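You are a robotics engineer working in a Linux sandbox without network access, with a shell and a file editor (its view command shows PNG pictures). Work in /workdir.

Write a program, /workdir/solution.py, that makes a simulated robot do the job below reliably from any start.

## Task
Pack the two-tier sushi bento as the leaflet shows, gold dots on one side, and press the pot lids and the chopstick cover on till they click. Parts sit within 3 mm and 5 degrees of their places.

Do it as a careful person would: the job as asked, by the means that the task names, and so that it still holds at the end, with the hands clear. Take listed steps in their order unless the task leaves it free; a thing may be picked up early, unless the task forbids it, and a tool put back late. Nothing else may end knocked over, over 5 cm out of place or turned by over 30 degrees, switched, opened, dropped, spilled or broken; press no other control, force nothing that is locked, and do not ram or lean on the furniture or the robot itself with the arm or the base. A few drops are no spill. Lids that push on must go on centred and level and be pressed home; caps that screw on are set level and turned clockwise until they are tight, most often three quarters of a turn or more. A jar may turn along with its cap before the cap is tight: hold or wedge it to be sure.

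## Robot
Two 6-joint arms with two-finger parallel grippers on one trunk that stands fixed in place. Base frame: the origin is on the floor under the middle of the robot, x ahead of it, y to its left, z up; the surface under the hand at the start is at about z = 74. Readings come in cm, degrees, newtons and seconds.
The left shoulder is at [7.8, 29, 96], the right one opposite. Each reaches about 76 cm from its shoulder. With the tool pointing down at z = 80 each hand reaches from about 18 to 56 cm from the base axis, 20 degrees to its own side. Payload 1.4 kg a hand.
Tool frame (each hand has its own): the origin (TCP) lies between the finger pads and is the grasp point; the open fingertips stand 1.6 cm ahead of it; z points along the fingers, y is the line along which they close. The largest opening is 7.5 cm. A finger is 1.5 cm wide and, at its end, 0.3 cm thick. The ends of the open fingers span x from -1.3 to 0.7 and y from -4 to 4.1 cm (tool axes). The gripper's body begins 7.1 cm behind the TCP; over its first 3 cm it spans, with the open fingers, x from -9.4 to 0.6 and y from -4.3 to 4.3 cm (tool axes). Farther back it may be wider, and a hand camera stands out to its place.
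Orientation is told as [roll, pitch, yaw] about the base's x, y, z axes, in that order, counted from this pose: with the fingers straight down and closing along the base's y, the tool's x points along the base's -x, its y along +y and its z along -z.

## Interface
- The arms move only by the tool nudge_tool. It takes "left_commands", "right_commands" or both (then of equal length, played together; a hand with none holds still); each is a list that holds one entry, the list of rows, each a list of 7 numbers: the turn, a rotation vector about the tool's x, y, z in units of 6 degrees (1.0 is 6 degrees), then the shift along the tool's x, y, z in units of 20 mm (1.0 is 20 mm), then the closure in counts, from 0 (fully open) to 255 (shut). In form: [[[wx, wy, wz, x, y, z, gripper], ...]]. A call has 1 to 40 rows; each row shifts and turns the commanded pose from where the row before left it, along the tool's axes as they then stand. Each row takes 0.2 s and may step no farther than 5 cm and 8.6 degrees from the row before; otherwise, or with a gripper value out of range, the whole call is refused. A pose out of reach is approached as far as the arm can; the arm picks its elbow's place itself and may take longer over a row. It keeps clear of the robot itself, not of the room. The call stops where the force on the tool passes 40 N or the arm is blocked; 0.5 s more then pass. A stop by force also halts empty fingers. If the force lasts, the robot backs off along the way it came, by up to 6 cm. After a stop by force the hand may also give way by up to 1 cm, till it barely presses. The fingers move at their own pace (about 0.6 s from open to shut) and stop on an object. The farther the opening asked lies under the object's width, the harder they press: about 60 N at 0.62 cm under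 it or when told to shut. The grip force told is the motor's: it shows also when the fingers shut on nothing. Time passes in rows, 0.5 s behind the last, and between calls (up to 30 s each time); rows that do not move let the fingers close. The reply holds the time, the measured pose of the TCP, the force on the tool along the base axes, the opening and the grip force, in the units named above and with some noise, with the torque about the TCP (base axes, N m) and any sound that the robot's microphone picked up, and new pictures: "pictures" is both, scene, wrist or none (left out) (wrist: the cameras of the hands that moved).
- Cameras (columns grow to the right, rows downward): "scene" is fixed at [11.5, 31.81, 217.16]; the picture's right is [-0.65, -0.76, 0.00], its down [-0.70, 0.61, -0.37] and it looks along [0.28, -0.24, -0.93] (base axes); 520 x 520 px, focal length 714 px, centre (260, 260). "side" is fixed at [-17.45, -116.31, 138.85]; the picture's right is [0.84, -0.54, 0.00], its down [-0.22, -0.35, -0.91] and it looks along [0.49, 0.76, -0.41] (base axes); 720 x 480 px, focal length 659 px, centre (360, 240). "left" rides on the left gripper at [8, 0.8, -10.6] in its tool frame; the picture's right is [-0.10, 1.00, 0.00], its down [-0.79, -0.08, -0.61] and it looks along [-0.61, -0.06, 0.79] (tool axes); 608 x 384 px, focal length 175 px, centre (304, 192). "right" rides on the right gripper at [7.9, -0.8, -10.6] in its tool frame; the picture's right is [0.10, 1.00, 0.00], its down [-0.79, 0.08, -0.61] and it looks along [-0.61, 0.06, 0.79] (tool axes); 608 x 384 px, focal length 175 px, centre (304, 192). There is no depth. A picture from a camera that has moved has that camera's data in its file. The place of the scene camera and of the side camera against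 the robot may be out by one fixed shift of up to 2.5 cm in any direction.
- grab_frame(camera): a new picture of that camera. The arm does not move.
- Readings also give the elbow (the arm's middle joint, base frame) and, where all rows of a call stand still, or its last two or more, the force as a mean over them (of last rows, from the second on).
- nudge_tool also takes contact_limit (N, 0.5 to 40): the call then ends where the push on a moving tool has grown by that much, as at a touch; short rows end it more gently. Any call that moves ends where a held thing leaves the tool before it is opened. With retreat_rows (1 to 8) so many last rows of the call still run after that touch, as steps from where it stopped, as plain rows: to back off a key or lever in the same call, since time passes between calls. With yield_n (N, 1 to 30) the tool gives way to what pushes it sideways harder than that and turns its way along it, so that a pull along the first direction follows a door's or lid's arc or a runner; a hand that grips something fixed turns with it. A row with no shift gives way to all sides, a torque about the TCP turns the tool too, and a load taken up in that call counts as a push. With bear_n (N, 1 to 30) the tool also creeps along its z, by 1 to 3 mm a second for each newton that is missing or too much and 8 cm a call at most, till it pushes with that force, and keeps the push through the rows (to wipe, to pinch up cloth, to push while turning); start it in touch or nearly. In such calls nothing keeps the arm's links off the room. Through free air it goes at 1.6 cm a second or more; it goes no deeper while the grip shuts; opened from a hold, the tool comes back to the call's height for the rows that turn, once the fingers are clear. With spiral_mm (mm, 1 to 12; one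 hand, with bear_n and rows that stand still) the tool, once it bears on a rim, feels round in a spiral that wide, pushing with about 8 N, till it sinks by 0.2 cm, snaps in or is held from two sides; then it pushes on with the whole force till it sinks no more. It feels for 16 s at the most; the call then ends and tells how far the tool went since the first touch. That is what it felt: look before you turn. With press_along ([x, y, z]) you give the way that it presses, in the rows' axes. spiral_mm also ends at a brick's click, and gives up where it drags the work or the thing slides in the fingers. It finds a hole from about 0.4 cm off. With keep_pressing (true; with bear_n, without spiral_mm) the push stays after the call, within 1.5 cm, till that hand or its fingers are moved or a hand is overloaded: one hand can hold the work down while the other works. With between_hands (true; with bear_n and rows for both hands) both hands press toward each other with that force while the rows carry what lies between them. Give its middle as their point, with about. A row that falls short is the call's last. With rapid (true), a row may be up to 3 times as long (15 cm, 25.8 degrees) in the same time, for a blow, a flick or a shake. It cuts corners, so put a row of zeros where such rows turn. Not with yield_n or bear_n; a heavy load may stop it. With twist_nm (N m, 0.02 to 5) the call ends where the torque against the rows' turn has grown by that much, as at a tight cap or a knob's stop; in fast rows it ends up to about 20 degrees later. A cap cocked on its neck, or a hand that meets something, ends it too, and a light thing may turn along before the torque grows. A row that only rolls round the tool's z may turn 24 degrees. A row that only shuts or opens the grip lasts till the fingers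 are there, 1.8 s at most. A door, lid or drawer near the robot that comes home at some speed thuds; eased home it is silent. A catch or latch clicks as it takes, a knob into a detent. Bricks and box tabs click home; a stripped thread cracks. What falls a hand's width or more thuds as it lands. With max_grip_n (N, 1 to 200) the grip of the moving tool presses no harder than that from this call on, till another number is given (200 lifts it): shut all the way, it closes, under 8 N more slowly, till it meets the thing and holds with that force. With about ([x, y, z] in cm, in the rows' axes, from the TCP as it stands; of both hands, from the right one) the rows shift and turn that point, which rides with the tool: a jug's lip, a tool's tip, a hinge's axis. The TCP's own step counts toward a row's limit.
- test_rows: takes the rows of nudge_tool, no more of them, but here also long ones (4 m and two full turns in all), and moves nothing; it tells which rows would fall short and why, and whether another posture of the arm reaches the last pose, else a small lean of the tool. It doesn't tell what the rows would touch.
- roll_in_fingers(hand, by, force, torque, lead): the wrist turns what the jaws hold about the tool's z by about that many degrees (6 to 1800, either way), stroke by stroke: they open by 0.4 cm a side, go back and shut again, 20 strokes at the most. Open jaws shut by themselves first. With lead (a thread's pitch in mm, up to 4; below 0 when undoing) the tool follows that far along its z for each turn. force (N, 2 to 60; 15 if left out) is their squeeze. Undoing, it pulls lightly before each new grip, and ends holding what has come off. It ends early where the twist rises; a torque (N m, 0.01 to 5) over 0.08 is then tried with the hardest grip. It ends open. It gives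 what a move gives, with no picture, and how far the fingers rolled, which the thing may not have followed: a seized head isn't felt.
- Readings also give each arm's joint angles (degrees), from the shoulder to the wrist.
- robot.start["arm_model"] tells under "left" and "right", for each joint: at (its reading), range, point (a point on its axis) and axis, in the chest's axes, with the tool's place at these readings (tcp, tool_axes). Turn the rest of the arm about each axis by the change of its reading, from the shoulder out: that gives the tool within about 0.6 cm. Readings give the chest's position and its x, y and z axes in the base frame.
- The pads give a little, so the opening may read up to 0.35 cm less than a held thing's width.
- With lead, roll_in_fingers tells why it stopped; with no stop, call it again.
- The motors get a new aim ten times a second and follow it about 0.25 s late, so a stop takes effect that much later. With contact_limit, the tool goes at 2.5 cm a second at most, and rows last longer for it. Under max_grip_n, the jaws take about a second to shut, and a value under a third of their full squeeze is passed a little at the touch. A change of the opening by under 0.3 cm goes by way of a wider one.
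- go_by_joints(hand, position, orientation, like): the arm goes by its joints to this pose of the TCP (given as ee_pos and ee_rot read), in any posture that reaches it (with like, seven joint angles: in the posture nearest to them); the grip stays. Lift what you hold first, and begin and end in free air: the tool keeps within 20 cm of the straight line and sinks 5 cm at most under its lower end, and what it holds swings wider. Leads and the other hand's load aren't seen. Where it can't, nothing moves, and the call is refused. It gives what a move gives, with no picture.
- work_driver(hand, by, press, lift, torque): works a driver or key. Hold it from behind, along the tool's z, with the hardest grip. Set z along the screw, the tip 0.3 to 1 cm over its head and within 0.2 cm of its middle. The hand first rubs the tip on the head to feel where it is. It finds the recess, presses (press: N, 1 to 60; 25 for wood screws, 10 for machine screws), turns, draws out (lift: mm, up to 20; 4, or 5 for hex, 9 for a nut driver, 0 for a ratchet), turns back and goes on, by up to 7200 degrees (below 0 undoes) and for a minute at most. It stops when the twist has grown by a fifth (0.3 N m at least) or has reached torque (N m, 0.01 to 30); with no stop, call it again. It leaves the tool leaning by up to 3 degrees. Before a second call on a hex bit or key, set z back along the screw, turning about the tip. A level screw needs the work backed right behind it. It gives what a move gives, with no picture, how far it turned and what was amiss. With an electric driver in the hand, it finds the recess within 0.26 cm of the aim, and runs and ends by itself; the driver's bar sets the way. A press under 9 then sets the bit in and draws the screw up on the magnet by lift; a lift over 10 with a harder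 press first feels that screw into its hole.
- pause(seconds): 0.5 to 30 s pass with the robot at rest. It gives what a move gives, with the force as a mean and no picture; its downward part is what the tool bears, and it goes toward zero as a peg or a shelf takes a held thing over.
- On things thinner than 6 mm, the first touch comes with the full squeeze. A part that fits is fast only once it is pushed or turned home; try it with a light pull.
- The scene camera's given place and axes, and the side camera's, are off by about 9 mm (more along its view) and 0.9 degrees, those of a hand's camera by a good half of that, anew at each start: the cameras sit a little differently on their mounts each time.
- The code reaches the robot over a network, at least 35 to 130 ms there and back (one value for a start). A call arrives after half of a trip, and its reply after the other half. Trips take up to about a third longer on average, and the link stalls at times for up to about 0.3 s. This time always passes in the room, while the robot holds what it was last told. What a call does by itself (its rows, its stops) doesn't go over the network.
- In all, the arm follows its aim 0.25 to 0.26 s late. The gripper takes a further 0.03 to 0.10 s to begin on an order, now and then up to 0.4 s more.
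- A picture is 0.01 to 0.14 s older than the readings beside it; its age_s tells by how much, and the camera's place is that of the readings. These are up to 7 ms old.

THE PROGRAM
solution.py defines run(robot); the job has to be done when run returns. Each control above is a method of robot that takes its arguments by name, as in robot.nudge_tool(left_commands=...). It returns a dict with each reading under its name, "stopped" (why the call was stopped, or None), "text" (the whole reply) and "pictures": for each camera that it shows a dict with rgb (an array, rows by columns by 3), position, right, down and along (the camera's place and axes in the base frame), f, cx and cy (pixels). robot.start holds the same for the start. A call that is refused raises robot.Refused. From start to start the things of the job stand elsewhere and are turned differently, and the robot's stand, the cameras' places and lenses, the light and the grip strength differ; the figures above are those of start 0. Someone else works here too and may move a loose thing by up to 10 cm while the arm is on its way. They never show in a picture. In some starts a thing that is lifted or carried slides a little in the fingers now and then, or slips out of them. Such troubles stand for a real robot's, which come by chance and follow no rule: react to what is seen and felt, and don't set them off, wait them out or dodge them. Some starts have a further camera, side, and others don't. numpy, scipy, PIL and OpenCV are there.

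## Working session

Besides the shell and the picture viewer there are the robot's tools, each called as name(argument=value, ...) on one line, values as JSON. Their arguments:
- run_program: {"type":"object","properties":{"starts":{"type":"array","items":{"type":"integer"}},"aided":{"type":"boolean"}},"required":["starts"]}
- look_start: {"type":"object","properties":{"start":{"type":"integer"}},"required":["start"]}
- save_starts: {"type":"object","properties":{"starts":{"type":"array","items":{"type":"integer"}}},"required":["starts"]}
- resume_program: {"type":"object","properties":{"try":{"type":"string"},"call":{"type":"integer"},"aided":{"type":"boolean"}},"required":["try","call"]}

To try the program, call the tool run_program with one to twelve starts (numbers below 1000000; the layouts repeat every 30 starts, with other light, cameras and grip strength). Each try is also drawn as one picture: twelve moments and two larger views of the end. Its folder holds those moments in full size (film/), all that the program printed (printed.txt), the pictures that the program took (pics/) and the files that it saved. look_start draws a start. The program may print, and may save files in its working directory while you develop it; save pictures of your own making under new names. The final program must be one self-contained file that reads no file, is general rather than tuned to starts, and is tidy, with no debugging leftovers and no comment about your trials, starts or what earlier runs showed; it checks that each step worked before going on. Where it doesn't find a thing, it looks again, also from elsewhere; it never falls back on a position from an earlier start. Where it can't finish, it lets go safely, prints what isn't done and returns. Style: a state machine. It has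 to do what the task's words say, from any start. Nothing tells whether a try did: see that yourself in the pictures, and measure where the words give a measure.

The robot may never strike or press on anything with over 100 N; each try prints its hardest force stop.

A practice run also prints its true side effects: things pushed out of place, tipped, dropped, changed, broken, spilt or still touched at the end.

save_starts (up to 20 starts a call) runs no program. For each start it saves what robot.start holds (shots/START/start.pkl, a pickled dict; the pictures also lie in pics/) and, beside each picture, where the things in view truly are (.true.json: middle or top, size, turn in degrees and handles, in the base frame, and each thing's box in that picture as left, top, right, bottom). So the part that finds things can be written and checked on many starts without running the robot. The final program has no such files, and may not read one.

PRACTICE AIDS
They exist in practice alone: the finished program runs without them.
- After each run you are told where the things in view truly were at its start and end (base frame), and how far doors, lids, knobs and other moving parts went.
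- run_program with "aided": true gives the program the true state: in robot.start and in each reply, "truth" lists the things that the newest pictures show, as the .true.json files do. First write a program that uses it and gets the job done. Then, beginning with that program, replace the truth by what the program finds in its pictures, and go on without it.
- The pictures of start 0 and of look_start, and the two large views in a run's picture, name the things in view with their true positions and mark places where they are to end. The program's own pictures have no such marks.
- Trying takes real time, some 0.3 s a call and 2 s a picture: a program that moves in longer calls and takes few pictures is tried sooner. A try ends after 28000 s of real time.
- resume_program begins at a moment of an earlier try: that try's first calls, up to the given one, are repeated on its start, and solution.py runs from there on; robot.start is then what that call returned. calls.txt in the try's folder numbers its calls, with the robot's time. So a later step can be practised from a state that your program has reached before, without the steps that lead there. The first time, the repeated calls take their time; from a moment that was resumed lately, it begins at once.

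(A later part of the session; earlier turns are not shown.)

```bash
cd /workdir && cat m/f_sight.py m/g_space.py
```

```text
# ------------------------------------------------------------------------- keeping track by sight

def rest_spread(kind):
    """How well the pose of a part is known that was found lying about; food may lie on a mat or on its edge."""
    if kind in FOOD:
        return spread(0.5, 0.3, 4 if kind is ROLL else 8, 8)
    if kind in (DIVIDER, CHOPSTICK):
        return spread(0.5, 0.1, 1.5, 4) * [1, 1, 1, 3 if kind is DIVIDER else 1, 1, 1]
    return spread(0.5, 0.03, 0.2, 4)


def rest_height(kind):
    return TABLE + {DIVIDER: 0.4, CHOPSTICK: 1.2}.get(kind, 0.3 if kind in FOOD else 0.0)


def measure(model, view, camera, part, members=None):
    """Fits the outlines of a part, or of some that move with it, and tells how surprising the result is."""
    relative, _, prior = model.relation(part, camera)
    doubt = math.sqrt(np.trace(prior[:3, :3]) / 2)
    blur = doubt * view.focal / norm(relative[:3, 3])
    starts, view.pose, pose = [np.zeros(6)], camera.world(), part.world()
    if blur > 4 and lean_of(pose) < 25:
        turned = min(3 * math.sqrt(prior[5, 5]) / DEG, part.kind.period / 2)
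        yaws = yaw_of(pose) + np.linspace(-turned, turned, 1 + 2 * int(turned * part.kind.radius / 40))
        rivals = [other for other in model.parts if other.kind is part.kind and other is not part]
        reach = min([3 * doubt] + [norm(other.world()[:2, 3] - pose[:2, 3]) / 2 for other in rivals])
        hit = search([view], part.kind, pose[2, 3], pose[:2, 3] - reach, pose[:2, 3] + reach,
                     yaws if len(yaws) > 1 else [yaw_of(pose)])[0]
        if hit.score > 0.25:
            found = upright(hit.x, hit.y, pose[2, 3], hit.yaw) @ turn('z', -yaw_of(pose)) @ shift(*-pose[:3, 3]) @ pose
            starts.append(step_of(inverse(pose) @ found))
    if doubt > 1 and isinstance(part.parent, Tool):
        starts += [step_of(inverse(pose) @ shift(z=-slip) @ pose) for slip in (0.7, 1.4)]
    if part.kind is DIVIDER and prior[0, 0] > 0.1:
        starts += [np.r_[along, np.zeros(5)] for along in (-1.2, -0.6, 0.6, 1.2)]
    fits = [model.fit(view, camera, part, members or [part], start, (9, 6, 4, 3, 2) if blur > 2 else (5, 3, 2))
            for start in starts]
    fit = max(fits, key=lambda fit: fit.share * math.sqrt(fit.seen))
    surprise = fit.step @ np.linalg.solve(prior, fit.step)
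    log('    match', part, fit.seen, '%.2f' % fit.share, 'chi %.0f' % surprise, 'blur %.1f' % blur, fit.step * [1, 1, 1, 57, 57, 57])  #D
    return fit, surprise


def match(model, view, camera, part, least=0.5, most=25, members=None):
    """Corrects the model by a part's outlines in a view, if at least this share of them is found, with at
    most this surprise. Tells whether that is so, or gives None if too little of them is in sight."""
    fit, surprise = measure(model, view, camera, part, members)
    if fit.seen < 15:
        return None
    if fit.share < least or surprise > most:
        return False
    model.absorb(part, camera, fit)
    read_mark(model, view, camera, part)
    return True


def follow(model, view, camera, part, sizes=(0.4, 1.5, 4.0), least=0.6):
    """Finds a part again that has been pushed, with all that rides on it, or has slid in the fingers."""
    held, members = isinstance(part.parent, Tool), part.family()
    top = max(members, key=lambda each: (each.kind.large, each.world()[2, 3])) if part.kind.large else part
    for size in sizes:
        covariance = model.covariance.copy()
        lean = (0, 2) if part.kind.large and not held else (4 if part.kind is ROLL else 15, 15)
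        lean = min(10 * size, lean[part.parent is not None])
        model.loosen(part, spread(size, size if held else 0.3 if lean else 0, lean, 25 * size / part.kind.radius))
        if match(model, view, camera, top, least + 0.03 * size, members=members):
            return True
        model.covariance = covariance
    return False


def track(model, view, camera, part):
    """Like match, but allows that the part, or the stack that it belongs to, has moved."""
    result = match(model, view, camera, part)
    if result is False and part.base() is not part and follow(model, view, camera, part.base()):
        result = match(model, view, camera, part)
    return follow(model, view, camera, part) if result is False else result


def track_held(model, view, camera, part):
    """Like track, for a part in the camera's own hand: the same sight again tells nothing new."""
    covariance = model.covariance.copy()
    model.loosen(part, spread(0.03, 0.1, 1.0, 0.6))
    fit, surprise = measure(model, view, camera, part)
    relative = inverse(camera.world()) @ part.world()
    before, after = (place(pose, part.kind.body.corners) for pose in (relative, relative @ pose_of(fit.step)))
    moved = np.median(norm(view.pixels(after) - view.pixels(before)))
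    found = fit.seen >= 15 and fit.share > 0.5 and surprise < 25
    if found and moved > 0.5:
        model.absorb(part, camera, fit)
    else:
        model.covariance = covariance
    if found:
        read_mark(model, view, camera, part)
        return True
    return None if fit.seen < 15 else follow(model, view, camera, part, (0.4, 1.5))


def notice(model, view, camera, part):
    """Uses a part that happens to be in sight, but only where its outlines are plain."""
    fit, surprise = measure(model, view, camera, part)
    if fit.seen >= 15 and fit.share > 0.75:
        if surprise < 10:
            model.absorb(part, camera, fit)
            read_mark(model, view, camera, part)
        else:
            follow(model, view, camera, part, (0.4,), 0.75)


def read_mark(model, view, camera, part):
    """Gathers evidence on which way round a part lies, and turns it in the model if need be."""
    view.pose = camera.world()
    if part.kind.mark:
        part.facing += mark_shown(model, view, part, 0) - mark_shown(model, view, part, 180)
    elif part.kind is CHOPSTICK:
        part.facing += read_ends(model, view, camera, part)
    if part.facing < 0:
        part.spin(180)
        part.facing *= -1


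def mark_shown(model, view, part, angle):
    """From 1 if the mark shows where the part, so turned, would have it, to -1 if it does not; 0 if that is not in sight."""
    mark, pose = part.kind.mark, part.world() @ turn('z', angle)
    points = place(pose, mark.points)
    sight, pixels = view.pose[:3, 3] - points.mean(0), view.project(points)[None]
    sharp = sight @ pose[:3, :3] @ mark.facing / norm(sight) ** 2 * view.focal > 3
    if sharp and sample(view.clear, pixels).min() > 0.99 and model.visible(part, view.pose[:3, 3], points).all():
        return np.clip(sample(view.shows(mark.colours), pixels).mean() * 3 - 1, -1, 1)
    return 0.0


def read_ends(model, view, camera, part):
    """Finds the ends of a chopstick from its width along its line. Tells how sure it is that the tip
    is where the model has it: from 1 to -1."""
    along, across, shifts = np.arange(-130, 131) / 10, np.arange(-17, 18) / 20, np.arange(-35, 36) / 10
    points = place(part.world(), np.stack(np.broadcast_arrays(along[:, None], across, 0.45), -1))
    pixels = view.project(points)
    seen = (sample(view.clear, pixels).min(1) > 0.99) & model.visible(part, view.pose[:3, 3], points[:, 17] + 0.15 * UP)
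    seen &= norm(pixels[:, -1] - pixels[:, 0]) > 10
    light = np.exp(cv2.blur(sample(view.yellowness(), pixels), (1, 3)))
    ground = np.where(across < 0, light[:, :5].mean(1, keepdims=True), light[:, -5:].mean(1, keepdims=True))
    peak = light[:, 14:21].max(1, keepdims=True)
    ridge = (peak > 1.12 * ground).all(1)
    seen &= ridge | (peak < 1.12 * ground).all(1)
    body = ridge & seen & (np.abs(along) < 6)
    if body.sum() < 20:
        return 0.0
    width = ridge * np.clip((light - ground) / np.maximum(peak - ground, 1), 0, 1)[:, 5:-5].sum(1)
    shapes = np.interp(np.array([1, -1])[:, None, None] * (along - shifts[:, None]), (-8.5, 5.6, 8.5), (1, 1, 0.5), 0, 0)
    costs = np.minimum(np.abs(width / np.median(width[body]) - shapes), 0.5) @ seen / 10
    sense, best = np.unravel_index(costs.argmin(), costs.shape)
    log('    ends', sense, shifts[best], '%.2f %.2f %.2f/%.2f' % (*costs.min(1), costs[:, np.abs(shifts - shifts[best]) > 0.55].min(), seen.sum() / 110))  #D
    if costs[:, np.abs(shifts - shifts[best]) > 0.55].min() < costs.min() + 0.15 or costs.min() > seen.sum() / 110:
        return 0.0
    if abs(shifts[best]) > 0.25:
        model.loosen(part, np.r_[2 * abs(shifts[best]), np.zeros(5)])
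        model.absorb(part, camera, Fit(np.r_[shifts[best], np.zeros(5)], np.diag([25.0, 0, 0, 0, 0, 0]), 0, 0))
    return np.clip((costs[1].min() - costs[0].min()) * 3, -1, 1)


def rolled(view, roll):
    """Which way along its x a roll has rolled off its underside, or 0. Its orange streak belongs on
    top, a little to one side as seen from the streak's broad end."""
    angles, along = np.arange(-48, 49, 3), np.arange(-15, 16) / 5
    x, z = 1.68 * np.sin(angles * DEG)[:, None], 1.5 + 1.48 * np.cos(angles * DEG)[:, None]
    tone = tones(sample(view.rgb, view.project(place(roll.world(), np.stack(np.broadcast_arrays(x, along, z), -1)))))
    orange = np.clip(8 * np.minimum(tone[..., 1] - 0.12, tone[..., 2] - 0.3), 0, 1)
    if orange.mean() < 0.04:
        return 0
    angle = np.average(angles, weights=orange.sum(1)) - 8 * np.sign(orange.sum(0) @ along)
    log('  streak %.2f %.1f %.2f' % (orange.mean(), angle, orange.sum(0) @ along / orange.sum()))  #D
    return int(np.sign(angle)) if abs(angle) > 11 else 0


# -------------------------------------------------------------------------------- the work space

SHELF_BOX = box((-20, 16), (-45, 45), (TABLE, 88))
SHELF = Body([SHELF_BOX])
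WHOLE_TABLE = np.array([16.0, -95.0]), np.array([90.0, 50.0])
NEIGHBOURS = np.array([step for step in product((-1, 0, 1), repeat=2) if any(step)])
SWEEP = [(26, -65), (44, -66), (60, -55), (28, -35), (48, -25), (28, -5), (46, 0), (64, 5), (28, 20), (48, 22)]


class Workspace:
    """The table with its parts, the arms and the cameras: looks, finds things and finds ways."""

    def __init__(self, robot):
        self.robot, self.model = robot, Model()
        self.arms = self.right, self.left = Arm(robot, self.model, 'right'), Arm(robot, self.model, 'left')
        picture = robot.start['pictures']['scene']
        self.overhead = Node(self.model, None, camera_pose(picture), spread(1.8, 2.0, 1.0, 1.0))
        self.overhead_gain = colour_gain([picture])
        self.scene, self.extent, self.racks, self.recent = None, None, [], []
        self.mistakes, self.bad_spots, self.bad_poses = [], [], []

    # Room to move

    def gaps(self, body, pose, reach, ignore=(), hollows=True):
        """The gaps, up to reach, between a body at this pose and the things about it, with or
        without their hollows, and its height over the table."""
        corners = place(pose, body.corners)
        low, high = corners.min(0) - reach, corners.max(0) + reach
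        gaps = [SHELF.gap(body, pose, reach)]
        for part in self.model.parts:
            at, margin = part.world(), 1.5 if part.kind is LEAFLET else 0.0
            near = (np.maximum(low - at[:3, 3], at[:3, 3] - high) < part.kind.radius + part.kind.height).all()
            if near and part not in ignore and not isinstance(part.parent, Tool):
                other = part.kind.body if hollows else part.kind.hull
                gaps.append(other.gap(body, inverse(at) @ pose, reach + margin) - margin)
        return np.array(gaps), low[2] + reach - TABLE

    def room(self, arm, pose, reach):
        """How much room, up to reach, the hand and what it holds have with the tool at this pose.
        The height over the table counts half, as unknown things may lie there."""
        bodies = [(hand_body(round(max(arm.width, arm.opening), 1)), pose)]
        if arm.held:
            bodies.append((arm.held.kind.hull, pose @ arm.held.pose))
        gaps = [self.gaps(body, at, reach, hollows=False) for body, at in bodies]
        return min(min(between.min(), (above - 0.6) / 2) for between, above in gaps)

    def hover(self, arm, pose, least=3.0):
        """The lowest pose above this one that has room all round."""
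        for height in np.arange(least, 14, 0.5):
            if self.room(arm, shift(z=height) @ pose, 1.4) >= 1.3:
                break
        return shift(z=height) @ pose

    def lift(self, arm):
        """Takes the hand straight up till it has room."""
        if self.room(arm, arm.pose(), 1.2) < 1.1:
            arm.slide(self.hover(arm, arm.pose(), 0.5), 0.7)

    def route(self, arm, end):
        """Joint angles by way of which the arm gets through free air to these. The farther it is
        from the start and from the end, the more room it keeps."""
        start = arm.tool.angles
        ends = [arm.tool.pose_at(q) for q in (start, end)]
        rooms = [self.room(arm, pose, 3.0) - 0.3 for pose in ends]

        def free(q, growth):
            pose = arm.tool.pose_at(q)
            needs = [room + growth * (miss(pose, near)[0] + miss(pose, near)[2] / 8) for room, near in zip(rooms, ends)]
            return self.room(arm, pose, 2.6) >= min(2.5, *needs)

        for growth, pull, rise in product((0.3, 0.0), (0, 15, 30), (0, 2, 4, 7, 10, 14, 18)):
            height = min(pose[2, 3] for pose in ends) + rise
            above = [within_range(arm.tool.angles_for(shift(z=max(height - pose[2, 3], 0)) @ pose)) for pose in ends]
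            middle = within_range((above[0] + above[1]) / 2 + pull * np.array([0, -1, 1.2, -0.2, 0, 0]))
            way = [start, above[0], middle, above[1], end]
            between = (q for a, b in zip(way, way[1:]) for q in np.linspace(a, b, 2 + int(np.abs(b - a).max() / 2))[1:])
            if all(free(q, growth) for q in between):
                log('  route', growth, pull, rise)  #D
                return way[1:]
        raise Trouble(f'no free way for the {arm.side} arm')

    def other(self, arm):
        return self.left if arm is self.right else self.right

    def go(self, arm, angles):
        self.lift(arm)
        arm.swing(self.route(arm, within_range(angles)))

    def travel(self, arm, pose):
        self.park(self.other(arm))
        self.go(arm, arm.tool.angles_for(pose))

    def park(self, arm, angles=None):
        angles = REST[arm.side] if angles is None else angles
        if np.abs(arm.tool.angles - angles).max() > 5:
            self.go(arm, angles)

    # Looking

    def look(self, arm, *wanted):
        return self.observe(arm, arm.picture(), [part for part in wanted if part])

    def observe(self, arm, picture, wanted):
        """Corrects the model by the parts near a hand's camera, the wanted ones first. Tells for
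        each of those what track tells."""
        view, model = arm.view(picture), self.model
        for part in {*wanted, *(each.base() for each in wanted)} - {arm.held}:
            model.loosen(part, spread(0.03, 0, 0, 0.2))
        results = [(track_held if part is arm.held else track)(model, view, arm.camera, part) for part in wanted]
< truncated lines 287-409 >
...]
        if hit.score > 0.1:
            part.put(None, upright(hit.x, hit.y, floor, hit.yaw), rest_spread(part.kind))
        return hit.score > 0.1

    def refresh(self, kinds):
        """Brings the model up to date from above; kinds lists the parts that should lie about."""
        self.look_from_above()
        for part in [part for part in self.model.parts if part.parent is None and part.kind.outlines]:
            if part.kind.large:
                self.register(part)
            elif part.kind is not CHOPSTICK and not self.spot(part, 1.2):
                self.lose(part)
        self.complete(kinds, self.scene)

    def complete(self, kinds, view, least=0.15):
        """Adds the parts of these kinds that the model lacks and that show from above, unless that view has misled twice."""
        for kind in sorted(dict.fromkeys(kinds), key=lambda kind: (kind is CHOPSTICK) - (kind is ROLL)):
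            lacking = kinds.count(kind) - sum(part.kind is kind for part in self.model.parts)
            if lacking > 0 and self.mistakes.count(kind) < 2:
                self.find(kind, lacking, [view], least)

    def sweep(self):
        """Gives views of the whole table: one from above, then some through the hands' cameras."""
        self.look_from_above()
        yield self.scene
        for point in np.c_[SWEEP, np.full(len(SWEEP), TABLE)]:
            arm = self.nearest_arm(point)
            pose = self.viewpoint(arm, point, 26)
            if pose is not None:
                self.travel(arm, pose)
                self.look(arm)
                yield self.recent[-1]

    def seek(self, kind):
        """Searches the table for one more part of a kind, and makes sure of it by a close look."""
        hits, wrong = [hit for view in self.sweep() for hit in self.candidates(kind, [view], 2)], []
        for hit in sorted(hits, reverse=True):
            if hit.score > 0.05 and len(wrong) < 6 and all(math.dist(hit[1:3], spot) > 2 for spot in wrong):
                part = self.add(kind, hit)
                if self.confirm(part):
                    return part
                wrong.append(hit[1:3])
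        return None

    def oversee(self, part, host):
        """Looks into a tier from over its middle, so that its whole rim shows, and tells whether a part is seen in it."""
        point = (host.world() @ shift(z=host.kind.height))[:3, 3]
        arm = self.nearest_arm(point)
        self.lift(arm)
        arm.opening = WIDEST
        pose = self.viewpoint(arm, point, 17, heading=wrap(yaw_of(host.world()) + 90, 180))
        if pose is None:
            return self.identify(part, host)
        self.travel(arm, pose)
        return self.look(arm, host, part)[1] or self.identify(part, host)

    def identify(self, part, host=None):
        """Takes a close look at a part, and from other sides if it is not made out or to tell which way round it lies."""
        misses = 0
        for side, spin in ((0, 0), (1, 0), (-1, 0), (1, 40), (-1, -40), (1, -40), (-1, 40)):
            point = place(part.world(), np.array([[0, side * part.kind.radius, part.kind.height / 2]]))[0]
            arm = self.nearest_arm(point)
            self.lift(arm)
            if not arm.held:
                arm.opening = WIDEST
            pose = self.viewpoint(arm, point, 15 + part.kind.height, spin)
            if pose is None:
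                continue
            self.travel(arm, pose)
            seen = self.look(arm, host, part)[-1]
            misses += seen is False
            if misses > (2 if part.kind is DIVIDER else 1):
                return False
            if seen and (part.facing > 0.9 or not (part.kind.mark or part.kind is CHOPSTICK)):
                return True
        return False

    def plans(self):
        """The corners of each part on a map of the table, which has two cells to the cm."""
        return {part: ((place(part.world(), part.kind.body.corners)[:, :2] - WHOLE_TABLE[0]) * 2).astype(np.int32)
                for part in self.model.parts}

    def chart(self):
        """Notes how far the table is known to go, and where the racks stand, which are of its colour."""
        plans = self.plans()
        self.extent = cv2.convexHull(np.vstack(list(plans.values())))
        racked = ([plan for part, plan in plans.items() if part.kind is kind] for kind in (DIVIDER, CHOPSTICK))
        self.racks = [cv2.convexHull(np.vstack(group)) for group in racked if group]

    def bare(self, colours, part):
        """A map of where a surface of these colours is bare but for this part."""
        xs, ys = (np.arange(a, b, 0.5, np.float32) for a, b in zip(*WHOLE_TABLE))
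        bare = ground_map([self.scene], colours, [TABLE], xs, ys)[0]
        bare = (cv2.medianBlur(bare, 3) > 0.5).astype(np.uint8)
        for rack in self.racks:
            cv2.fillConvexPoly(bare, rack, 0)
            cv2.polylines(bare, [rack], True, 0, 6)
        for other, plan in self.plans().items():
            cv2.fillConvexPoly(bare, cv2.convexHull(plan), int(other is part))
        return bare

    def free_spots(self, part, seat):
        """Poses on the table or, for food, on the board in which a part can be set down on its way to a seat,
        if possible with bare table behind them for a low hand, and away from the spots that have given trouble."""
        self.look_from_above()
        bare, board, both = (self.bare(colours, part) for colours in (BARE, BOARD, BARE + BOARD))
        inside = cv2.fillConvexPoly(np.zeros_like(bare), self.extent, 1)
        room, clear, on_board, on_both = (cv2.distanceTransform(area, cv2.DIST_L2, 5) / 2
                                          for area in (bare * inside, bare, board * inside, both))
        if part.kind in FOOD:
            room = np.maximum(room, np.minimum(on_board + 0.3 * part.kind.radius, on_both) * (on_board > 2))
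        grid = WHOLE_TABLE[0] + np.stack(np.indices(bare.shape)[::-1], -1) / 2
        feet = [self.nearest_arm(pose[:3, 3]).foot for pose in (part.world(), seat)]
        cost = np.maximum(*(np.abs(norm(grid - foot) - 42) for foot in feet)) + 4 * np.maximum(part.kind.radius + 3 - room, 0)
        back = (feet[0] - grid) / norm(feet[0] - grid)[..., None]
        for behind in (12, 16):
            cost += 3 * np.maximum(4 - sample(clear, (grid + behind * back - WHOLE_TABLE[0]) * 2), 0)
        cost += 5 * np.maximum(norm(grid - feet[0]) - 62, 0)
        for spot in self.bad_spots:
            cost[norm(grid - spot) < 4] = np.inf
        cost[room < part.kind.radius + 0.8] = np.inf
        spots = []
        for _ in range(5):
            spot = grid.reshape(-1, 2)[cost.argmin()]
            if np.isfinite(cost.min()):
                spots += [upright(*spot, TABLE, yaw) for yaw in np.arange(0, part.kind.period or 1, 30)]
            cost[norm(grid - spot) < 5] = np.inf
        return spots

    # Holding

    def take_hold(self, arm, part, grasp):
        """Fixes a part to a hand whose fingers have shut on it and so have centred it."""
        part.align(arm.pose() @ inverse(grasp.pose))
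        self.model.hand_over(part, arm.tool)
        part.pose = pose_of(step_of(part.pose @ grasp.pose) * [1, 0, 1, 0, 1, 0]) @ inverse(grasp.pose)
        self.model.loosen(part, spread(0.06, 0.06, 1.5, 1.5))
        arm.held = part

    def let_go(self, arm, host):
        """Opens the fingers as far as there is room, and takes them straight up."""
        part = arm.held
        arm.ease()
        if host:
            self.model.hand_over(part, host)
            self.model.loosen(part, spread(0.15, 0.1, 1.5, 2))
            arm.held = None
        else:
            self.drop(arm, rest_height(part.kind), rest_spread(part.kind))
        for opening in np.minimum(arm.width + np.array([2.0, 1.6, 1.2, 0.8]), WIDEST):
            if self.gaps(hand_body(round(opening, 1)), arm.pose(), 0.5, (part,))[0].min() > 0.35:
                break
        arm.open(opening)
        arm.rise(2.0)
        self.lift(arm)

    def drop(self, arm, floor, sigma):
        """Takes a part that has left the fingers to lie somewhere under them, at about this height."""
        part, arm.held = arm.held, None
        pose = part.world()
        part.put(None, upright(*pose[:2, 3], floor, yaw_of(pose)), sigma)

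    # Planning

    def poke(self, arm, point):
        """The steepest pose in easy reach that has the fingertips at this point."""
        pitches = np.array([8, 15, 22, 30, 38, 46])
        tools = upright(*point, arm.bearing(point)) @ turn('y', -pitches) @ DOWN @ shift(z=-FINGERTIP)
        return tools[np.argmin(strain(arm.tool.angles_for(shift(z=2) @ tools)) + (pitches / 20) ** 2)]

    def distrust(self, arm, tools):
        """An extra cost for those poses of a tool that are like ones that have given trouble."""
        return sum(3.0 * (norm(tools[:, :3, 3] - pose[:3, 3]) < 2.5) * (np.abs(tools - pose)[:, :3, :3].max((1, 2)) < 0.3)
                   for side, pose in self.bad_poses if side == arm.side)

    def effort(self, arm, part, pose, grasp, spare, limit=np.inf):
        """The least cost, and the tool's pose for it, of holding a part so at this pose, in any
        turn that leaves the part as it is. spare is how much wider than the part the fingers open."""
        tools = pose @ part.kind.turns @ grasp.pose
        costs = (strain(arm.tool.angles_for(tools)) + strain(arm.tool.angles_for(shift(z=5.0) @ tools))) / 2
        costs += self.distrust(arm, tools)
        ignore = () if np.allclose(pose, part.world()) and not grasp.rough else (part,)
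        best = limit, None
        for k in np.argsort(costs):
            if costs[k] >= best[0]:
                break
            tool = shift(z=spare / 2 * abs(tools[k, 2, 1])) @ tools[k]
            gaps, above = self.gaps(hand_body(round(min(grasp.width + spare, WIDEST), 1)), tool, 0.6, ignore)
            cost = costs[k] + 4 * np.square(1 - gaps / 0.6).sum()
            if gaps.min() > 0.08 and above > (-0.2 if grasp.rough else 0.08) and cost < best[0]:
                best = cost, tools[k]
        return best if best[1] is not None else (np.inf, None)

    def best_grasp(self, arm, part, start, end, final, limit=np.inf):
        """The cost and the grasp with which an arm best takes a part from one pose, or from where it lies, to
        another. For the final move the hand should be steep, as its camera then sees best where the part goes."""
        best = limit, None
        for grasp in part.kind.grasps:
            cost = grasp.cost
            if final:
                cost += np.inf if grasp.rough else (max(lean_of(grasp.pose @ DOWN) - 15, 0) / 10) ** 2
            for at, held, spare in ((grasp.basis(part) if start is None else start, grasp.reaching(), 1.6), (end, grasp, 0.8)):
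                if cost < best[0]:
                    cost += self.effort(arm, part, at, held, spare, best[0] - cost)[0]
            if cost < best[0]:
                best = cost, grasp
        return best if best[1] else (np.inf, None)

    def fingertips_fit(self, arm, part, tool):
        gaps, above = self.gaps(hand_body(0), tool, 0.7, (part,))
        return np.isfinite(strain(arm.tool.angles_for(tool))) and min(gaps.min(), above) > 0.5

    def drag_pose(self, arm, part, point, spare):
        """The tool's pose with its shut fingers at this point on top of a part, and with room to draw back so far."""
        angles = np.array(list(product(range(-60, 61, 15), range(20, 77, 4), range(-90, 91, 30))))
        heading, pitch, spin = angles.T
        tools = (upright(*point, arm.bearing(point)) @ turn('z', heading) @ turn('y', -pitch) @ turn('z', spin)
                 @ DOWN @ shift(z=-FINGERTIP))
        joints = arm.tool.angles_for(shift(z=1.5) @ tools)
        costs = strain(joints) + (np.maximum(70 - joints[:, 2], 0) / 20) ** 2 + pitch / 40 + self.distrust(arm, tools)
        back = shift(*turn('z', arm.bearing(point))[:3, 0] * -spare)
        for k in np.argsort(costs)[:np.isfinite(costs).sum()]:
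            if self.fingertips_fit(arm, part, tools[k]) and self.fingertips_fit(arm, part, back @ tools[k]):
                return tools[k]
        return None

    def drag_way(self, arm, part, tool, steps, final, limit):
        """The cost of the best way, made of these steps, on which the tool can drag a part to where it is
        easy to grasp, or at least a little nearer, and the tool's poses on it."""
        start, bare = part.world(), self.bare(BARE, part).astype(np.float32)
        tips = (tool @ shift(z=FINGERTIP))[:3, 3]
        queue, seen, best = [(0.0, (0, 0, 0), 0, [])], set(), (limit, None)
        while queue and queue[0][0] < best[0]:
            cost, way, _, tools = heappop(queue)
            if way in seen:
                continue
            seen.add(way)
            pose = shift(*way) @ start
            at = upright(*tips + way, arm.bearing(tips + way) - arm.bearing(tips)) @ shift(*-tips) @ tool
            if tools:
                if self.gaps(part.kind.hull, pose, 0.6, (part,))[0].min() < 0.5 or not self.fingertips_fit(arm, part, at):
                    continue
                gain = math.dist(start[:2, 3], arm.foot) - math.dist(pose[:2, 3], arm.foot)
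                total = cost + min(self.best_grasp(arm, part, pose, pose, final, best[0] - cost)[0], 50 - 4 * min(gain, 3))
                best = (total, tools + [at]) if total < best[0] else best
            for step in steps:
                edges = place(shift(*step) @ pose, part.kind.body.points)[:, :2]
                cluttered = 2 - 2 * sample(bare, (edges[None] - WHOLE_TABLE[0]) * 2).mean()
                rate = cluttered + (0.25 if part.kind.large else 0.5)
                heappush(queue, (cost + norm(step) * rate, tuple(way + step), len(seen), tools + [at]))
        return best

    def drag_plan(self, arm, part):
        """The tool's poses for dragging a part that is hard to grasp where it lies. A small part would tip
        over unless it is drawn straight away from the side on which the fingertips lie."""
        pose, best = part.world(), (50.0, None)
        final = part.kind.large or self.best_grasp(arm, part, None, pose, False)[1] is not None
        headings = [yaw_of(pose)] if part.kind.large else arm.bearing(pose[:3, 3]) + np.array([0, -25, 25, -50, 50])
        for spare, spot, heading in product((4, 0) if part.kind.large else (1,), part.kind.spots, headings):
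            frame = upright(*pose[:3, 3], heading)
            steps = (2 * NEIGHBOURS if part.kind.large else np.array([[-1, 0]])) @ (frame[:3, :2].T * 64).round() / 64
            tool = self.drag_pose(arm, part, (frame @ shift(*spot))[:3, 3] + 0.3 * UP, spare)
            if tool is not None:
                cost, tools = self.drag_way(arm, part, tool, steps, final, best[0])
                best = (cost - 2, tools) if tools else best
        if best[1] is None:
            raise Trouble(f'the {part} is out of reach')
        return best[1]
```

```bash
cd /workdir && sed -n 105,238p m/g_space.py
```

```text
    def observe(self, arm, picture, wanted):
        """Corrects the model by the parts near a hand's camera, the wanted ones first. Tells for
        each of those what track tells."""
        view, model = arm.view(picture), self.model
        for part in {*wanted, *(each.base() for each in wanted)} - {arm.held}:
            model.loosen(part, spread(0.03, 0, 0, 0.2))
        results = [(track_held if part is arm.held else track)(model, view, arm.camera, part) for part in wanted]
        for part in model.parts:
            middle = place(inverse(arm.camera.world()), part.world()[None, :3, 3])[0]
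            near = middle[2] > 0 and norm(middle) < 18 + 1.5 * part.kind.radius
            if near and part.kind.outlines and part not in wanted and part is not arm.held:
                notice(model, view, arm.camera, part)
        view.pose = arm.camera.world()
        self.recent = self.recent[-5:] + [view]
        snap(self, view, arm.camera, wanted, results)  #D
        return results

    def viewpoint(self, arm, point, distance, spin=0.0, side=0.0, heading=None):
        """A pose from which the hand's camera sees a point from about this far; with a heading, from straight above."""
        bearing, best = (arm.bearing(point), 0) if heading is None else (heading, -15)
        farther, tilt = np.array(list(product((0, 3, 6, 10, 15, 22, 30), (0, 12, 24, 36, 48, -8, -15, -30)))).T
        sights = np.array([shift(*(distance + more) * np.array([0.26, 0, -0.97]) + [-8, 0, 10.6]) for more in farther])
        poses = upright(*point, bearing) @ turn('y', -tilt) @ turn('x', side) @ turn('z', spin) @ DOWN @ sights
        costs = farther + ((tilt - best) / 15) ** 2 + strain(arm.tool.angles_for(poses))
        for pose in poses[np.argsort(costs)[:np.isfinite(costs).sum()]]:
            hidden = SHELF_BOX.hides((pose @ arm.camera.pose)[:3, 3], point[None], 2.0)[0] and point[0] > 18
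            if not hidden and self.room(arm, pose, 3.0) >= 2.4:
                return pose
        return None

    def nearest_arm(self, point):
        return min(self.arms, key=lambda arm: norm(point[:2] - arm.foot))

    def look_from_above(self):
        for arm in self.arms:
            self.park(arm, ASIDE)
        picture = self.robot.grab_frame(camera='scene')['pictures']['scene']
        self.scene = View(picture, self.overhead_gain, self.overhead.world())

    def glimpse(self, part):
        """Where a large dark part shows in a new picture from above."""
        self.look_from_above()
        hit = search([self.scene], LID, TABLE, part.world()[:2, 3] - 5, part.world()[:2, 3] + 5)[0]
        return upright(hit.x, hit.y, TABLE, hit.yaw)

    def calibrate(self, arm, part, kinds):
        """Learns an arm's errors, and its camera's mount and colours, from views of a large part;
        they also tell which of these kinds it is."""
        shots, before = [], self.glimpse(part)
        for distance, spin, side in ((27, 0, 0), (25, 30, 8), (22, 70, 0), (20, 15, -10), (23, -30, 8), (21, -70, 0),
                                     (19, -15, -8), (25, 0, 15)):
            pose = self.viewpoint(arm, part.world()[:3, 3] + 2 * UP, distance, spin, side)
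            if pose is not None:
                self.travel(arm, pose)
                shots.append((arm.picture(), arm.reply))
        if len(shots) < 4:
            raise Trouble(f'the {arm.side} camera cannot get near the {part}')
        aside, _, turned = miss(nearest_turn(180, self.glimpse(part), before), before)
        if aside > 0.7 or turned > 5:
            raise Trouble(f'the {part} has been moved')
        self.learn(arm, part, kinds, shots)

    def learn(self, arm, part, kinds, shots):
        self.model.loosen(part, spread(3, 0, 0, 5))
        pictures, latest = [picture for picture, _ in shots], arm.reply
        arm.gain = colour_gain(pictures)
        if not fit_fingers(self.model, pictures, arm.gain, arm.camera, arm.width):
            raise Trouble(f'the {arm.side} camera does not see its fingers')
        results = {kind: [] for kind in kinds}
        for picture, reply in shots:
            arm.take(reply)
            for part.kind in kinds:
                results[part.kind].append(measure(self.model, arm.view(picture), arm.camera, part))
        scores = {kind: np.mean([fit.share / (1 + surprise / 25) for fit, surprise in results[kind]]) for kind in kinds}
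        part.kind = max(kinds, key=scores.get)
        log('scores', arm.side, [(kind.name, round(score, 2)) for kind, score in scores.items()])  #D
        if scores[part.kind] < 0.4:
            raise Trouble(f'the {arm.side} camera does not make out the {part}')
        steps = np.array([fit.step for fit, _ in results[part.kind]]) / spread(1, 1, 3, 3)
        for k in np.argsort(norm(steps - np.median(steps, 0))):
            arm.take(shots[k][1])
            view = arm.view(pictures[k])
            track(self.model, view, arm.camera, part)
            view.pose = arm.camera.world()
            self.recent = self.recent[-7:] + [view]
            snap(self, view, arm.camera, [part], [])  #D
        arm.take(latest)
        log('errors', arm.side, arm.tool.errors)  #D

    # Finding things

    def candidates(self, kind, views, count=1):
        """The best places for a part of this kind in what the known parts leave free of the views."""
        self.scene.pose = self.overhead.world()
        yaws = np.arange(-125, -54, 2.5) if kind is LEAFLET else np.arange(0, 180, 3) if kind.radius > 6 else None
        low, high = WHOLE_TABLE[0] + min(0.7 * kind.radius, kind.plan[:, 1].max() + 2), WHOLE_TABLE[1] - (0, 1.5 * kind.radius)
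        return search([view.without(self.model.parts) for view in views], kind, rest_height(kind), low, high, yaws, count)

    def add(self, kind, hit):
        log('found', kind.name, np.array(hit))  #D
        return Part(self.model, kind, upright(hit.x, hit.y, rest_height(kind), hit.yaw),
                    rest_spread(kind) + spread(2.5 if kind.large else 0.2, 0, 0, 0))

    def register(self, part):
        """Corrects the overhead camera and a large part by each other."""
        track(self.model, self.scene, self.overhead, part)

    def lose(self, part):
        self.model.parts.remove(part)

    def find(self, kind, count, views, least=0.15):
        """Adds up to so many parts of a kind to the model."""
        return [self.add(kind, hit) for hit in self.candidates(kind, views, count) if hit.score > least]

    def confirm(self, part):
        """Makes sure of a part by a close look, or else takes it out of the model."""
        try:
            found = self.identify(part)
        except Trouble:
            found = False
        if not found:
            self.mistakes.append(part.kind)
            self.lose(part)
        return found

    def spot(self, part, reach):
        """Whether a small part shows from above within reach of its place; it is then taken to lie where it shows."""
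        x, y, z = part.world()[:3, 3]
        floor = z if z > TABLE + 2 else rest_height(part.kind)
        hit = search([self.scene], part.kind, floor, (x - reach, y - reach), (x + reach, y + reach))[0]
        if hit.score > 0.1:
            part.put(None, upright(hit.x, hit.y, floor, hit.yaw), rest_spread(part.kind))
        return hit.score > 0.1
```

```bash
cd /workdir && cat m/c_vision.py; ls runs/035_start58 runs/035_start58/pics | head -60
```

```text
# -------------------------------------------------------------------------------------- colours

# For each colour, in a picture balanced to white paper and to the table's brightness: the mean and
# the spread of log brightness, of log red over green and of log green over blue, and how common it is.
COLOURS = {
    'table': (4.65, 0.22, 0.23, 0.35, 0.05, 0.06, 30),
    'sheen': (4.88, 0.12, 0.10, 0.13, 0.04, 0.05, 3),
    'black': (3.60, 0.02, -0.01, 0.45, 0.05, 0.05, 5),
    'glare': (4.50, 0.0, -0.01, 0.35, 0.035, 0.035, 1),
    'red': (4.70, 0.98, 0.12, 0.35, 0.20, 0.09, 4),
    'chilli': (4.80, 1.10, 0.32, 0.30, 0.10, 0.05, 1.5),
    'pink': (5.00, 0.52, 0.03, 0.25, 0.16, 0.05, 0.5),
    'green': (4.35, -0.27, 0.78, 0.35, 0.09, 0.17, 1),
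    'nori': (3.78, -0.01, 0.18, 0.30, 0.08, 0.09, 0.5),
    'rice': (5.18, 0.10, 0.23, 0.16, 0.045, 0.06, 1),
    'cream': (5.25, 0.02, 0.11, 0.20, 0.04, 0.04, 1),
    'white': (5.22, 0.0, 0.0, 0.24, 0.025, 0.025, 5),
    'gold': (4.85, 0.27, 0.92, 0.35, 0.09, 0.22, 0.5),
    'bamboo': (5.15, 0.19, 0.33, 0.20, 0.045, 0.07, 1),
    'carrot': (5.28, 0.50, 0.70, 0.17, 0.12, 0.20, 0.3),
    'avocado': (5.13, -0.21, 0.72, 0.16, 0.08, 0.22, 0.3),
    'cabbage': (5.15, 0.95, -0.66, 0.18, 0.30, 0.24, 0.3),
}
TABLE_LEVEL, SHADES = 85.0, 64


def tones(rgb):
    logs = np.log(rgb + 10.0)
    return np.stack([logs.max(-1), logs[..., 0] - logs[..., 1], logs[..., 1] - logs[..., 2]], -1)


def colour_tables():
    """For each cell of a grid over the square roots of r, g and b: how likely each colour is, and how
    well the cell fits each colour if that may lie in shade."""
    levels = ((np.arange(SHADES) + 0.5) * 18 / SHADES) ** 2
    grid = tones(np.stack(np.meshgrid(levels, levels, levels, indexing='ij'), -1).reshape(-1, 3))
    odds, fits = {}, {}
    for name, (*mean, light, red, blue, share) in COLOURS.items():
        sigma = np.array([light, red, blue])
        odds[name] = share / sigma.prod() * (1 + (((grid - mean) / sigma) ** 2).sum(1) / 8) ** -5.5
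        shade = np.clip(grid[:, :1] - mean[0], -1.1, 0)
        shaded = tones(np.maximum(np.exp(mean[0] - np.array([0, mean[1], mean[1] + mean[2]])
                                         - max(0, -mean[1], -mean[1] - mean[2])) - 10, 0) * np.exp(1.1 * shade))
        fits[name] = np.exp(-(((grid - shaded) / (sigma + [0, 0.03, 0.03])) ** 2).sum(1) / 6).astype(np.float32)
    total = sum(odds.values()) + 0.5
    return {name: (value / total).astype(np.float32) for name, value in odds.items()}, fits


COLOUR_ODDS, COLOUR_FITS = colour_tables()


def colour_gain(pictures):
    """The gains that make a camera show white things grey and the table at its usual brightness."""
    pixels = np.vstack([cv2.blur(picture['rgb'], (3, 3))[::3, ::3].reshape(-1, 3) for picture in pictures])
    pixels = pixels[pixels.max(1) < 245].astype(np.float32)
    cast, bins = np.log((pixels[:, :2] + 1) / (pixels[:, 1:] + 1)), np.arange(-0.12, 0.2, 0.005)
    counts = np.histogram2d(*cast.T, bins, weights=pixels[:, 1] ** 4)[0]
    red, blue = bins[list(np.unravel_index(cv2.GaussianBlur(counts, (0, 0), 2).argmax(), counts.shape))] + 0.0025
    gain = np.exp([-red, 0, blue])
    table = np.abs(tones(pixels * gain)[:, 1:] - COLOURS['table'][1:3]).max(1) < 0.06
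    return (gain * TABLE_LEVEL / np.median(pixels[table & (pixels[:, 1] > 30), 1])).astype(np.float32)


def balanced(rgb, gain):
    """The picture with these gains; a channel that is overexposed is at least as bright as the others."""
    result = rgb.astype(np.float32) * gain
    return np.where(rgb > 248, result.max(2, keepdims=True), result)


def sample(image, pixels, outside=0.0):
    pixels = np.clip(pixels, -1000, 5000).astype(np.float32)
    return cv2.remap(image, pixels[..., 0], pixels[..., 1], cv2.INTER_LINEAR, borderValue=outside)


class View:
    """A picture. pose is where its camera was; clear is 1 where the gripper is not in the way."""

    def __init__(self, picture, gain, pose):
        self.paint(cv2.GaussianBlur(balanced(picture['rgb'], gain), (0, 0), 0.5))
        self.focal = picture['f']
        self.centre = np.array([picture['cx'], picture['cy']]) - 0.5
        self.pose = pose
        self.clear = np.zeros(self.rgb.shape[:2], np.float32)
        self.clear[2:-2, 2:-2] = 1

    def paint(self, rgb):
        shade = np.minimum(np.sqrt(rgb) * (SHADES / 18), SHADES - 1).astype(np.int32)
        self.rgb, self.maps = rgb, {}
        self.cell = (shade[..., 0] * SHADES + shade[..., 1]) * SHADES + shade[..., 2]

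    def evened(self):
        """The view with more light where the table shows dim."""
        view, rgb = copy.copy(self), self.rgb[::4, ::4]
        level = rgb[..., 1] / TABLE_LEVEL
        table = np.float32((np.abs(tones(rgb)[..., 1:] - COLOURS['table'][1:3]).max(2) < 0.08) & (level < 1.3))
        weight, total = (cv2.GaussianBlur(image, (0, 0), 6) + 0.05 for image in (table, table * level))
        view.paint(self.rgb * cv2.resize(np.clip(weight / total, 1, 1.6), self.clear.shape[::-1])[..., None])
        return view

    def shows(self, colours):
        """How likely each pixel is to have one of the colours."""
        if colours not in self.maps:
            self.maps[colours] = sum(COLOUR_ODDS[name][self.cell] for name in colours)
            if colours == WOOD:
                self.maps[colours] *= self.stands_out()
        return self.maps[colours]

    def may_show(self, colours):
        """Like shows, but also for the colours in shade."""
        if ('shaded', colours) not in self.maps:
            fits = [0.6 * COLOUR_FITS[name][self.cell] for name in colours if name in COLOUR_FITS]
            self.maps['shaded', colours] = np.max(fits + [self.shows(colours)], 0)
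        return self.maps['shaded', colours]

    def yellowness(self):
        return np.log(np.clip(self.rgb @ np.float32([0.5, 1, -0.5]), 0, None) + 10)

    def stands_out(self):
        """How much yellower and lighter than its surroundings a narrow thing is at each pixel."""
        window = np.ones((27, 27) if self.focal < 400 else (11, 11), np.uint8)
        return np.clip(cv2.morphologyEx(self.yellowness(), cv2.MORPH_TOPHAT, window) * 5 - 0.5, 0, 1)

    def pixels(self, points):
        """The pixels of points given in the camera's frame."""
        return points[..., :2] / np.maximum(points[..., 2:], 1e-3) * self.focal + self.centre

    def project(self, points):
        return self.pixels(place(inverse(self.pose), points))

    def without(self, parts):
        """The view with these parts hidden."""
        view = copy.copy(self)
        view.clear = self.clear.copy()
        for part in parts:
            view.hide(place(part.world(), part.kind.body.corners), 4 if part.kind is LEAFLET else 0)
        return view

    def hide(self, points, grow):
        """Marks the hull of these points as hidden, as far as it lies before the camera."""
        points = place(inverse(self.pose), points)
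        if points[:, 2].max() > 2:
            self.cover(np.c_[points[:, :2], np.maximum(points[:, 2], 1)], grow)

    def cover(self, points, grow):
        """Marks the hull of these points, given in the camera's frame, as hidden."""
        hull = cv2.convexHull(np.clip(self.pixels(points), -3000, 3000).round().astype(np.int32))
        cv2.fillConvexPoly(self.clear, hull, 0)
        cv2.polylines(self.clear, [hull], True, 0, 2 * grow + 1)


# ------------------------------------------------------------------------------ fitting outlines

Fit = namedtuple('Fit', 'step information seen share')
EDGE_NOISE = 0.6


def outline_points(view, outline, relative):
    """Points along a silhouette, a few pixels apart, and for each the way along it, outside on its right."""
    eye = inverse(relative)[:3, 3]
    edges = outline.solid.silhouette(eye)
    height = edges[:, :, 2].mean(1)
    sight = eye - outline.solid.centre
    faces = outline.facing is None or sight @ outline.facing > 0.2 * norm(sight)
    edges = edges[(height >= outline.low) & (height <= outline.high) & faces]
    start, along = edges[:, 0], edges[:, 1] - edges[:, 0]
    across = np.cross(start - eye, along)
    spans = norm(across) / (norm(start - eye) * norm(start + along - eye)) * view.focal
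    marks = np.r_[0, np.cumsum(spans)]
    at = np.arange(1.0, marks[-1], max(2.5, marks[-1] / 160))
    k = np.searchsorted(marks, at) - 1
    side = np.sign(((start - outline.solid.centre) * across).sum(1))
    return start[k] + along[k] * ((at - marks[k]) / spans[k])[:, None], along[k] * side[k, None]


def find_edges(view, colours, pixels, normals, reach):
    """Along each normal, how far off the colours end, and how sure that is. With no colours, any edge will do."""
    offsets = np.arange(-reach - 2.5, reach + 2.6, 0.5)
    lines = pixels[:, None] + normals[:, None] * offsets[:, None]
    rgb = sample(view.rgb, lines)
    change = rgb[:, 7:-3] - rgb[:, 3:-7]
    if colours in (BLACK, RED):
        change -= 0.75 * change.mean(2, keepdims=True)
    slope, offsets = norm(change), offsets[5:-5]
    peak = slope >= cv2.dilate(slope, np.ones((1, 3), np.uint8))
    sure = peak * slope / (slope + 10)
    if colours:
        inside, outside = (cv2.blur(sample(image, lines), (3, 1)) for image in (view.may_show(colours), view.shows(colours)))
        sure *= np.clip(1.5 * inside[:, 1:-9], 0, 1) * (1 - 0.8 * outside[:, 9:-1])
    sure *= cv2.erode(sample(view.clear, lines), np.ones((1, 7), np.uint8))[:, 5:-5] > 0.99
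    best = (sure * np.exp(-0.5 * (offsets / reach) ** 2)).argmax(1)
    rows = np.arange(len(best))
    weight = np.clip(slope - 0.6 * slope[rows, best, None], 0, None) + 1e-6
    weight *= np.abs(offsets - offsets[best, None]) <= 1.5
    return (weight * offsets).sum(1) / weight.sum(1), np.clip(3 * sure[rows, best] - 0.3, 0, 1)


def pixel_jacobian(view, relative, points, normals):
    """How far each point moves along its normal for a step of the part in its own axes."""
    seen = place(relative, points)
    gradient = np.c_[normals, -(normals * seen[:, :2]).sum(1) / seen[:, 2]] * view.focal / seen[:, 2:]
    gradient = gradient @ relative[:3, :3]
    return np.c_[gradient, np.cross(points, gradient)]


def fit_outlines(view, contours, relative, prior, start, reaches):
    """Moves a part, from relative @ pose_of(start) in the camera's frame, till its outlines lie on the
    picture's edges. contours(pose) gives each visible outline with its points and directions;
    prior is the covariance of the step. The edges of one outline may share a small bias."""
    step, stiffness = start, np.linalg.inv(prior)
    for reach in reaches:
        pose, found = relative @ pose_of(step), []
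        for outline, points, along in contours(pose):
            pixels = view.pixels(place(pose, points))
            keep = (place(pose, points)[:, 2] > 2) & (sample(view.clear, pixels[None])[0] > 0.99)
            if keep.sum() < 3:
                continue
            points, pixels = points[keep], pixels[keep]
            normals = np.cross(place(pose, points), along[keep] @ pose[:3, :3].T)[:, :2]
            normals /= norm(normals)[:, None]
            offset, sure = find_edges(view, outline.colours, pixels, normals, reach)
            angle = np.arctan2(normals[:, 1], normals[:, 0])[:, None]
            bias = np.c_[np.cos(angle * [0, 1, 2]), np.sin(angle * [1, 2])] * outline.bias
            found.append((points, normals, pixels + normals * offset[:, None], sure, bias))
        if not found:
            return Fit(step, np.zeros((6, 6)), 0, 0.0)
        for scale in (reach / 2, reach / 3, reach / 4):
            pose = relative @ pose_of(step)
            information, pull, hits = np.zeros((6, 6)), np.zeros(6), []
            for points, normals, targets, sure, bias in found:
                miss = ((targets - view.pixels(place(pose, points))) * normals).sum(1)
                weight = sure / (1 + (miss / max(scale, 0.7)) ** 2) ** 2 / EDGE_NOISE ** 2
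                columns = np.c_[pixel_jacobian(view, pose, points, normals), miss]
                shared = (bias.T * weight) @ columns
                sums = (columns.T * weight) @ columns - shared.T @ np.linalg.solve(
                    (bias.T * weight) @ bias + np.eye(5), shared)
                information += sums[:6, :6]
                pull += sums[:6, 6]
                hits.append(sure * (np.abs(miss) < 1 + bias[0, 0]))
            step = step_of(pose_of(step) @ pose_of(np.linalg.solve(information + stiffness, pull - stiffness @ step)))
    hits = np.concatenate(hits)
    return Fit(step, information, len(hits), hits.mean())


# ------------------------------------------------------------------------------ searching the table

Hit = namedtuple('Hit', 'score x y yaw')


def ground_map(views, colours, heights, xs, ys):
    """For a grid over the table, how much each cell shows the colours at all these heights, and
    whether it was seen; the views count the more the finer they are."""
    total, weights = 0.0, 1e-9
    for view in views:
        member, weight = 1.0, 1.0
        for z in heights:
            origin = place(inverse(view.pose), np.array([[0, 0, z]]))[0].astype(np.float32)
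            axes = view.pose[:3, :3].astype(np.float32)
            points = origin + xs[None, :, None] * axes[0] + ys[:, None, None] * axes[1]
            pixels = view.pixels(points)
            member = np.minimum(member, sample(view.shows(colours), pixels))
            weight = np.minimum(weight, sample(view.clear, pixels))
        weight = weight * view.focal ** 2 * (view.pose[2, 3] - z) / norm(points) ** 3
        total, weights = total + member * weight, weights + weight
    seen = np.minimum(weights / 8, 1)
    return (total / weights * seen).astype(np.float32), seen.astype(np.float32)


def stencil(patch, yaw, cell, half):
    """A patch, turned, as a filter on the grid."""
    mask = np.zeros((2 * half + 1, 2 * half + 1), np.uint8).repeat(4, 0).repeat(4, 1)
    for polygon, value in ((patch.area, 255), (patch.hole, 0)):
        if polygon is not None:
            corners = (polygon @ turn('z', yaw)[:2, :2].T / cell + half) * 4 + 1.5
            cv2.fillPoly(mask, [(corners * 16).round().astype(np.int32)], value, shift=4)
    mask = cv2.resize(mask.astype(np.float32), None, fx=0.25, fy=0.25, interpolation=cv2.INTER_AREA)
    return mask / mask.sum()


def search(views, kind, floor, low, high, yaws=None, count=1):
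    """The best places for a part that stands at this height with its middle between low and high."""
    views = [view.evened() if kind in MAKI.values() else view for view in views]
    size = max(norm(patch.area).max() for patch in kind.patches)
    cell = 0.45 if size > 10 else 0.22
    half = math.ceil(size / cell) + 1
    xs, ys = (np.arange(a - half * cell, b + (half + 1) * cell, cell, np.float32) for a, b in zip(low, high))
    maps = [ground_map(views, patch.colours, [floor + z for z in patch.heights], xs, ys) for patch in kind.patches]
    if yaws is None:
        yaws = np.arange(0, kind.period or 1, 50 / size)
    best, best_yaw = 0.0, 0.0
    for yaw in yaws:
        score = 1.0
        for patch, (member, seen) in zip(kind.patches, maps):
            mask = stencil(patch, yaw, cell, half)
            member, seen = (cv2.matchTemplate(image, mask, cv2.TM_CCORR) for image in (member, seen))
            agreement = (member if patch.wanted else seen - member) + patch.credit * np.maximum(0.6 - seen, 0)
            score = score * agreement / np.maximum(seen, 0.6)
        best, best_yaw = np.maximum(score, best), np.where(score > best, yaw, best_yaw)
    hits = []
    for _ in range(count):
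        row, column = np.unravel_index(best.argmax(), best.shape)
        hits.append(Hit(float(best[row, column]), float(xs[column + half]), float(ys[row + half]), best_yaw[row, column]))
        taken = rounded(kind.plan, 1.0) @ turn('z', hits[-1].yaw)[:2, :2].T / cell + (column, row)
        cv2.fillPoly(best, [taken.round().astype(np.int32)], 0)
    return hits
runs/035_start58:
calls.txt
events.pkl
film
film.png
k0224_FINISH.pkl
log.txt
pics
printed.txt
replies.pkl
solution.py

runs/035_start58/pics:
000_left.json
000_left.png
000_right.json
000_right.png
000_scene.json
000_scene.png
000_side.json
000_side.png
005_scene.json
005_scene.png
006_scene.json
006_scene.png
012_right.json
012_right.png
014_right.json
014_right.png
017_right.json
017_right.png
020_right.json
020_right.png
022_right.json
022_right.png
025_right.json
025_right.png
028_right.json
028_right.png
030_right.json
030_right.png
036_scene.json
036_scene.png
041_scene.json
041_scene.png
042_scene.json
042_scene.png
048_right.json
048_right.png
050_right.json
050_right.png
053_right.json
053_right.png
056_right.json
056_right.png
058_right.json
058_right.png
061_right.json
061_right.png
063_right.json
```

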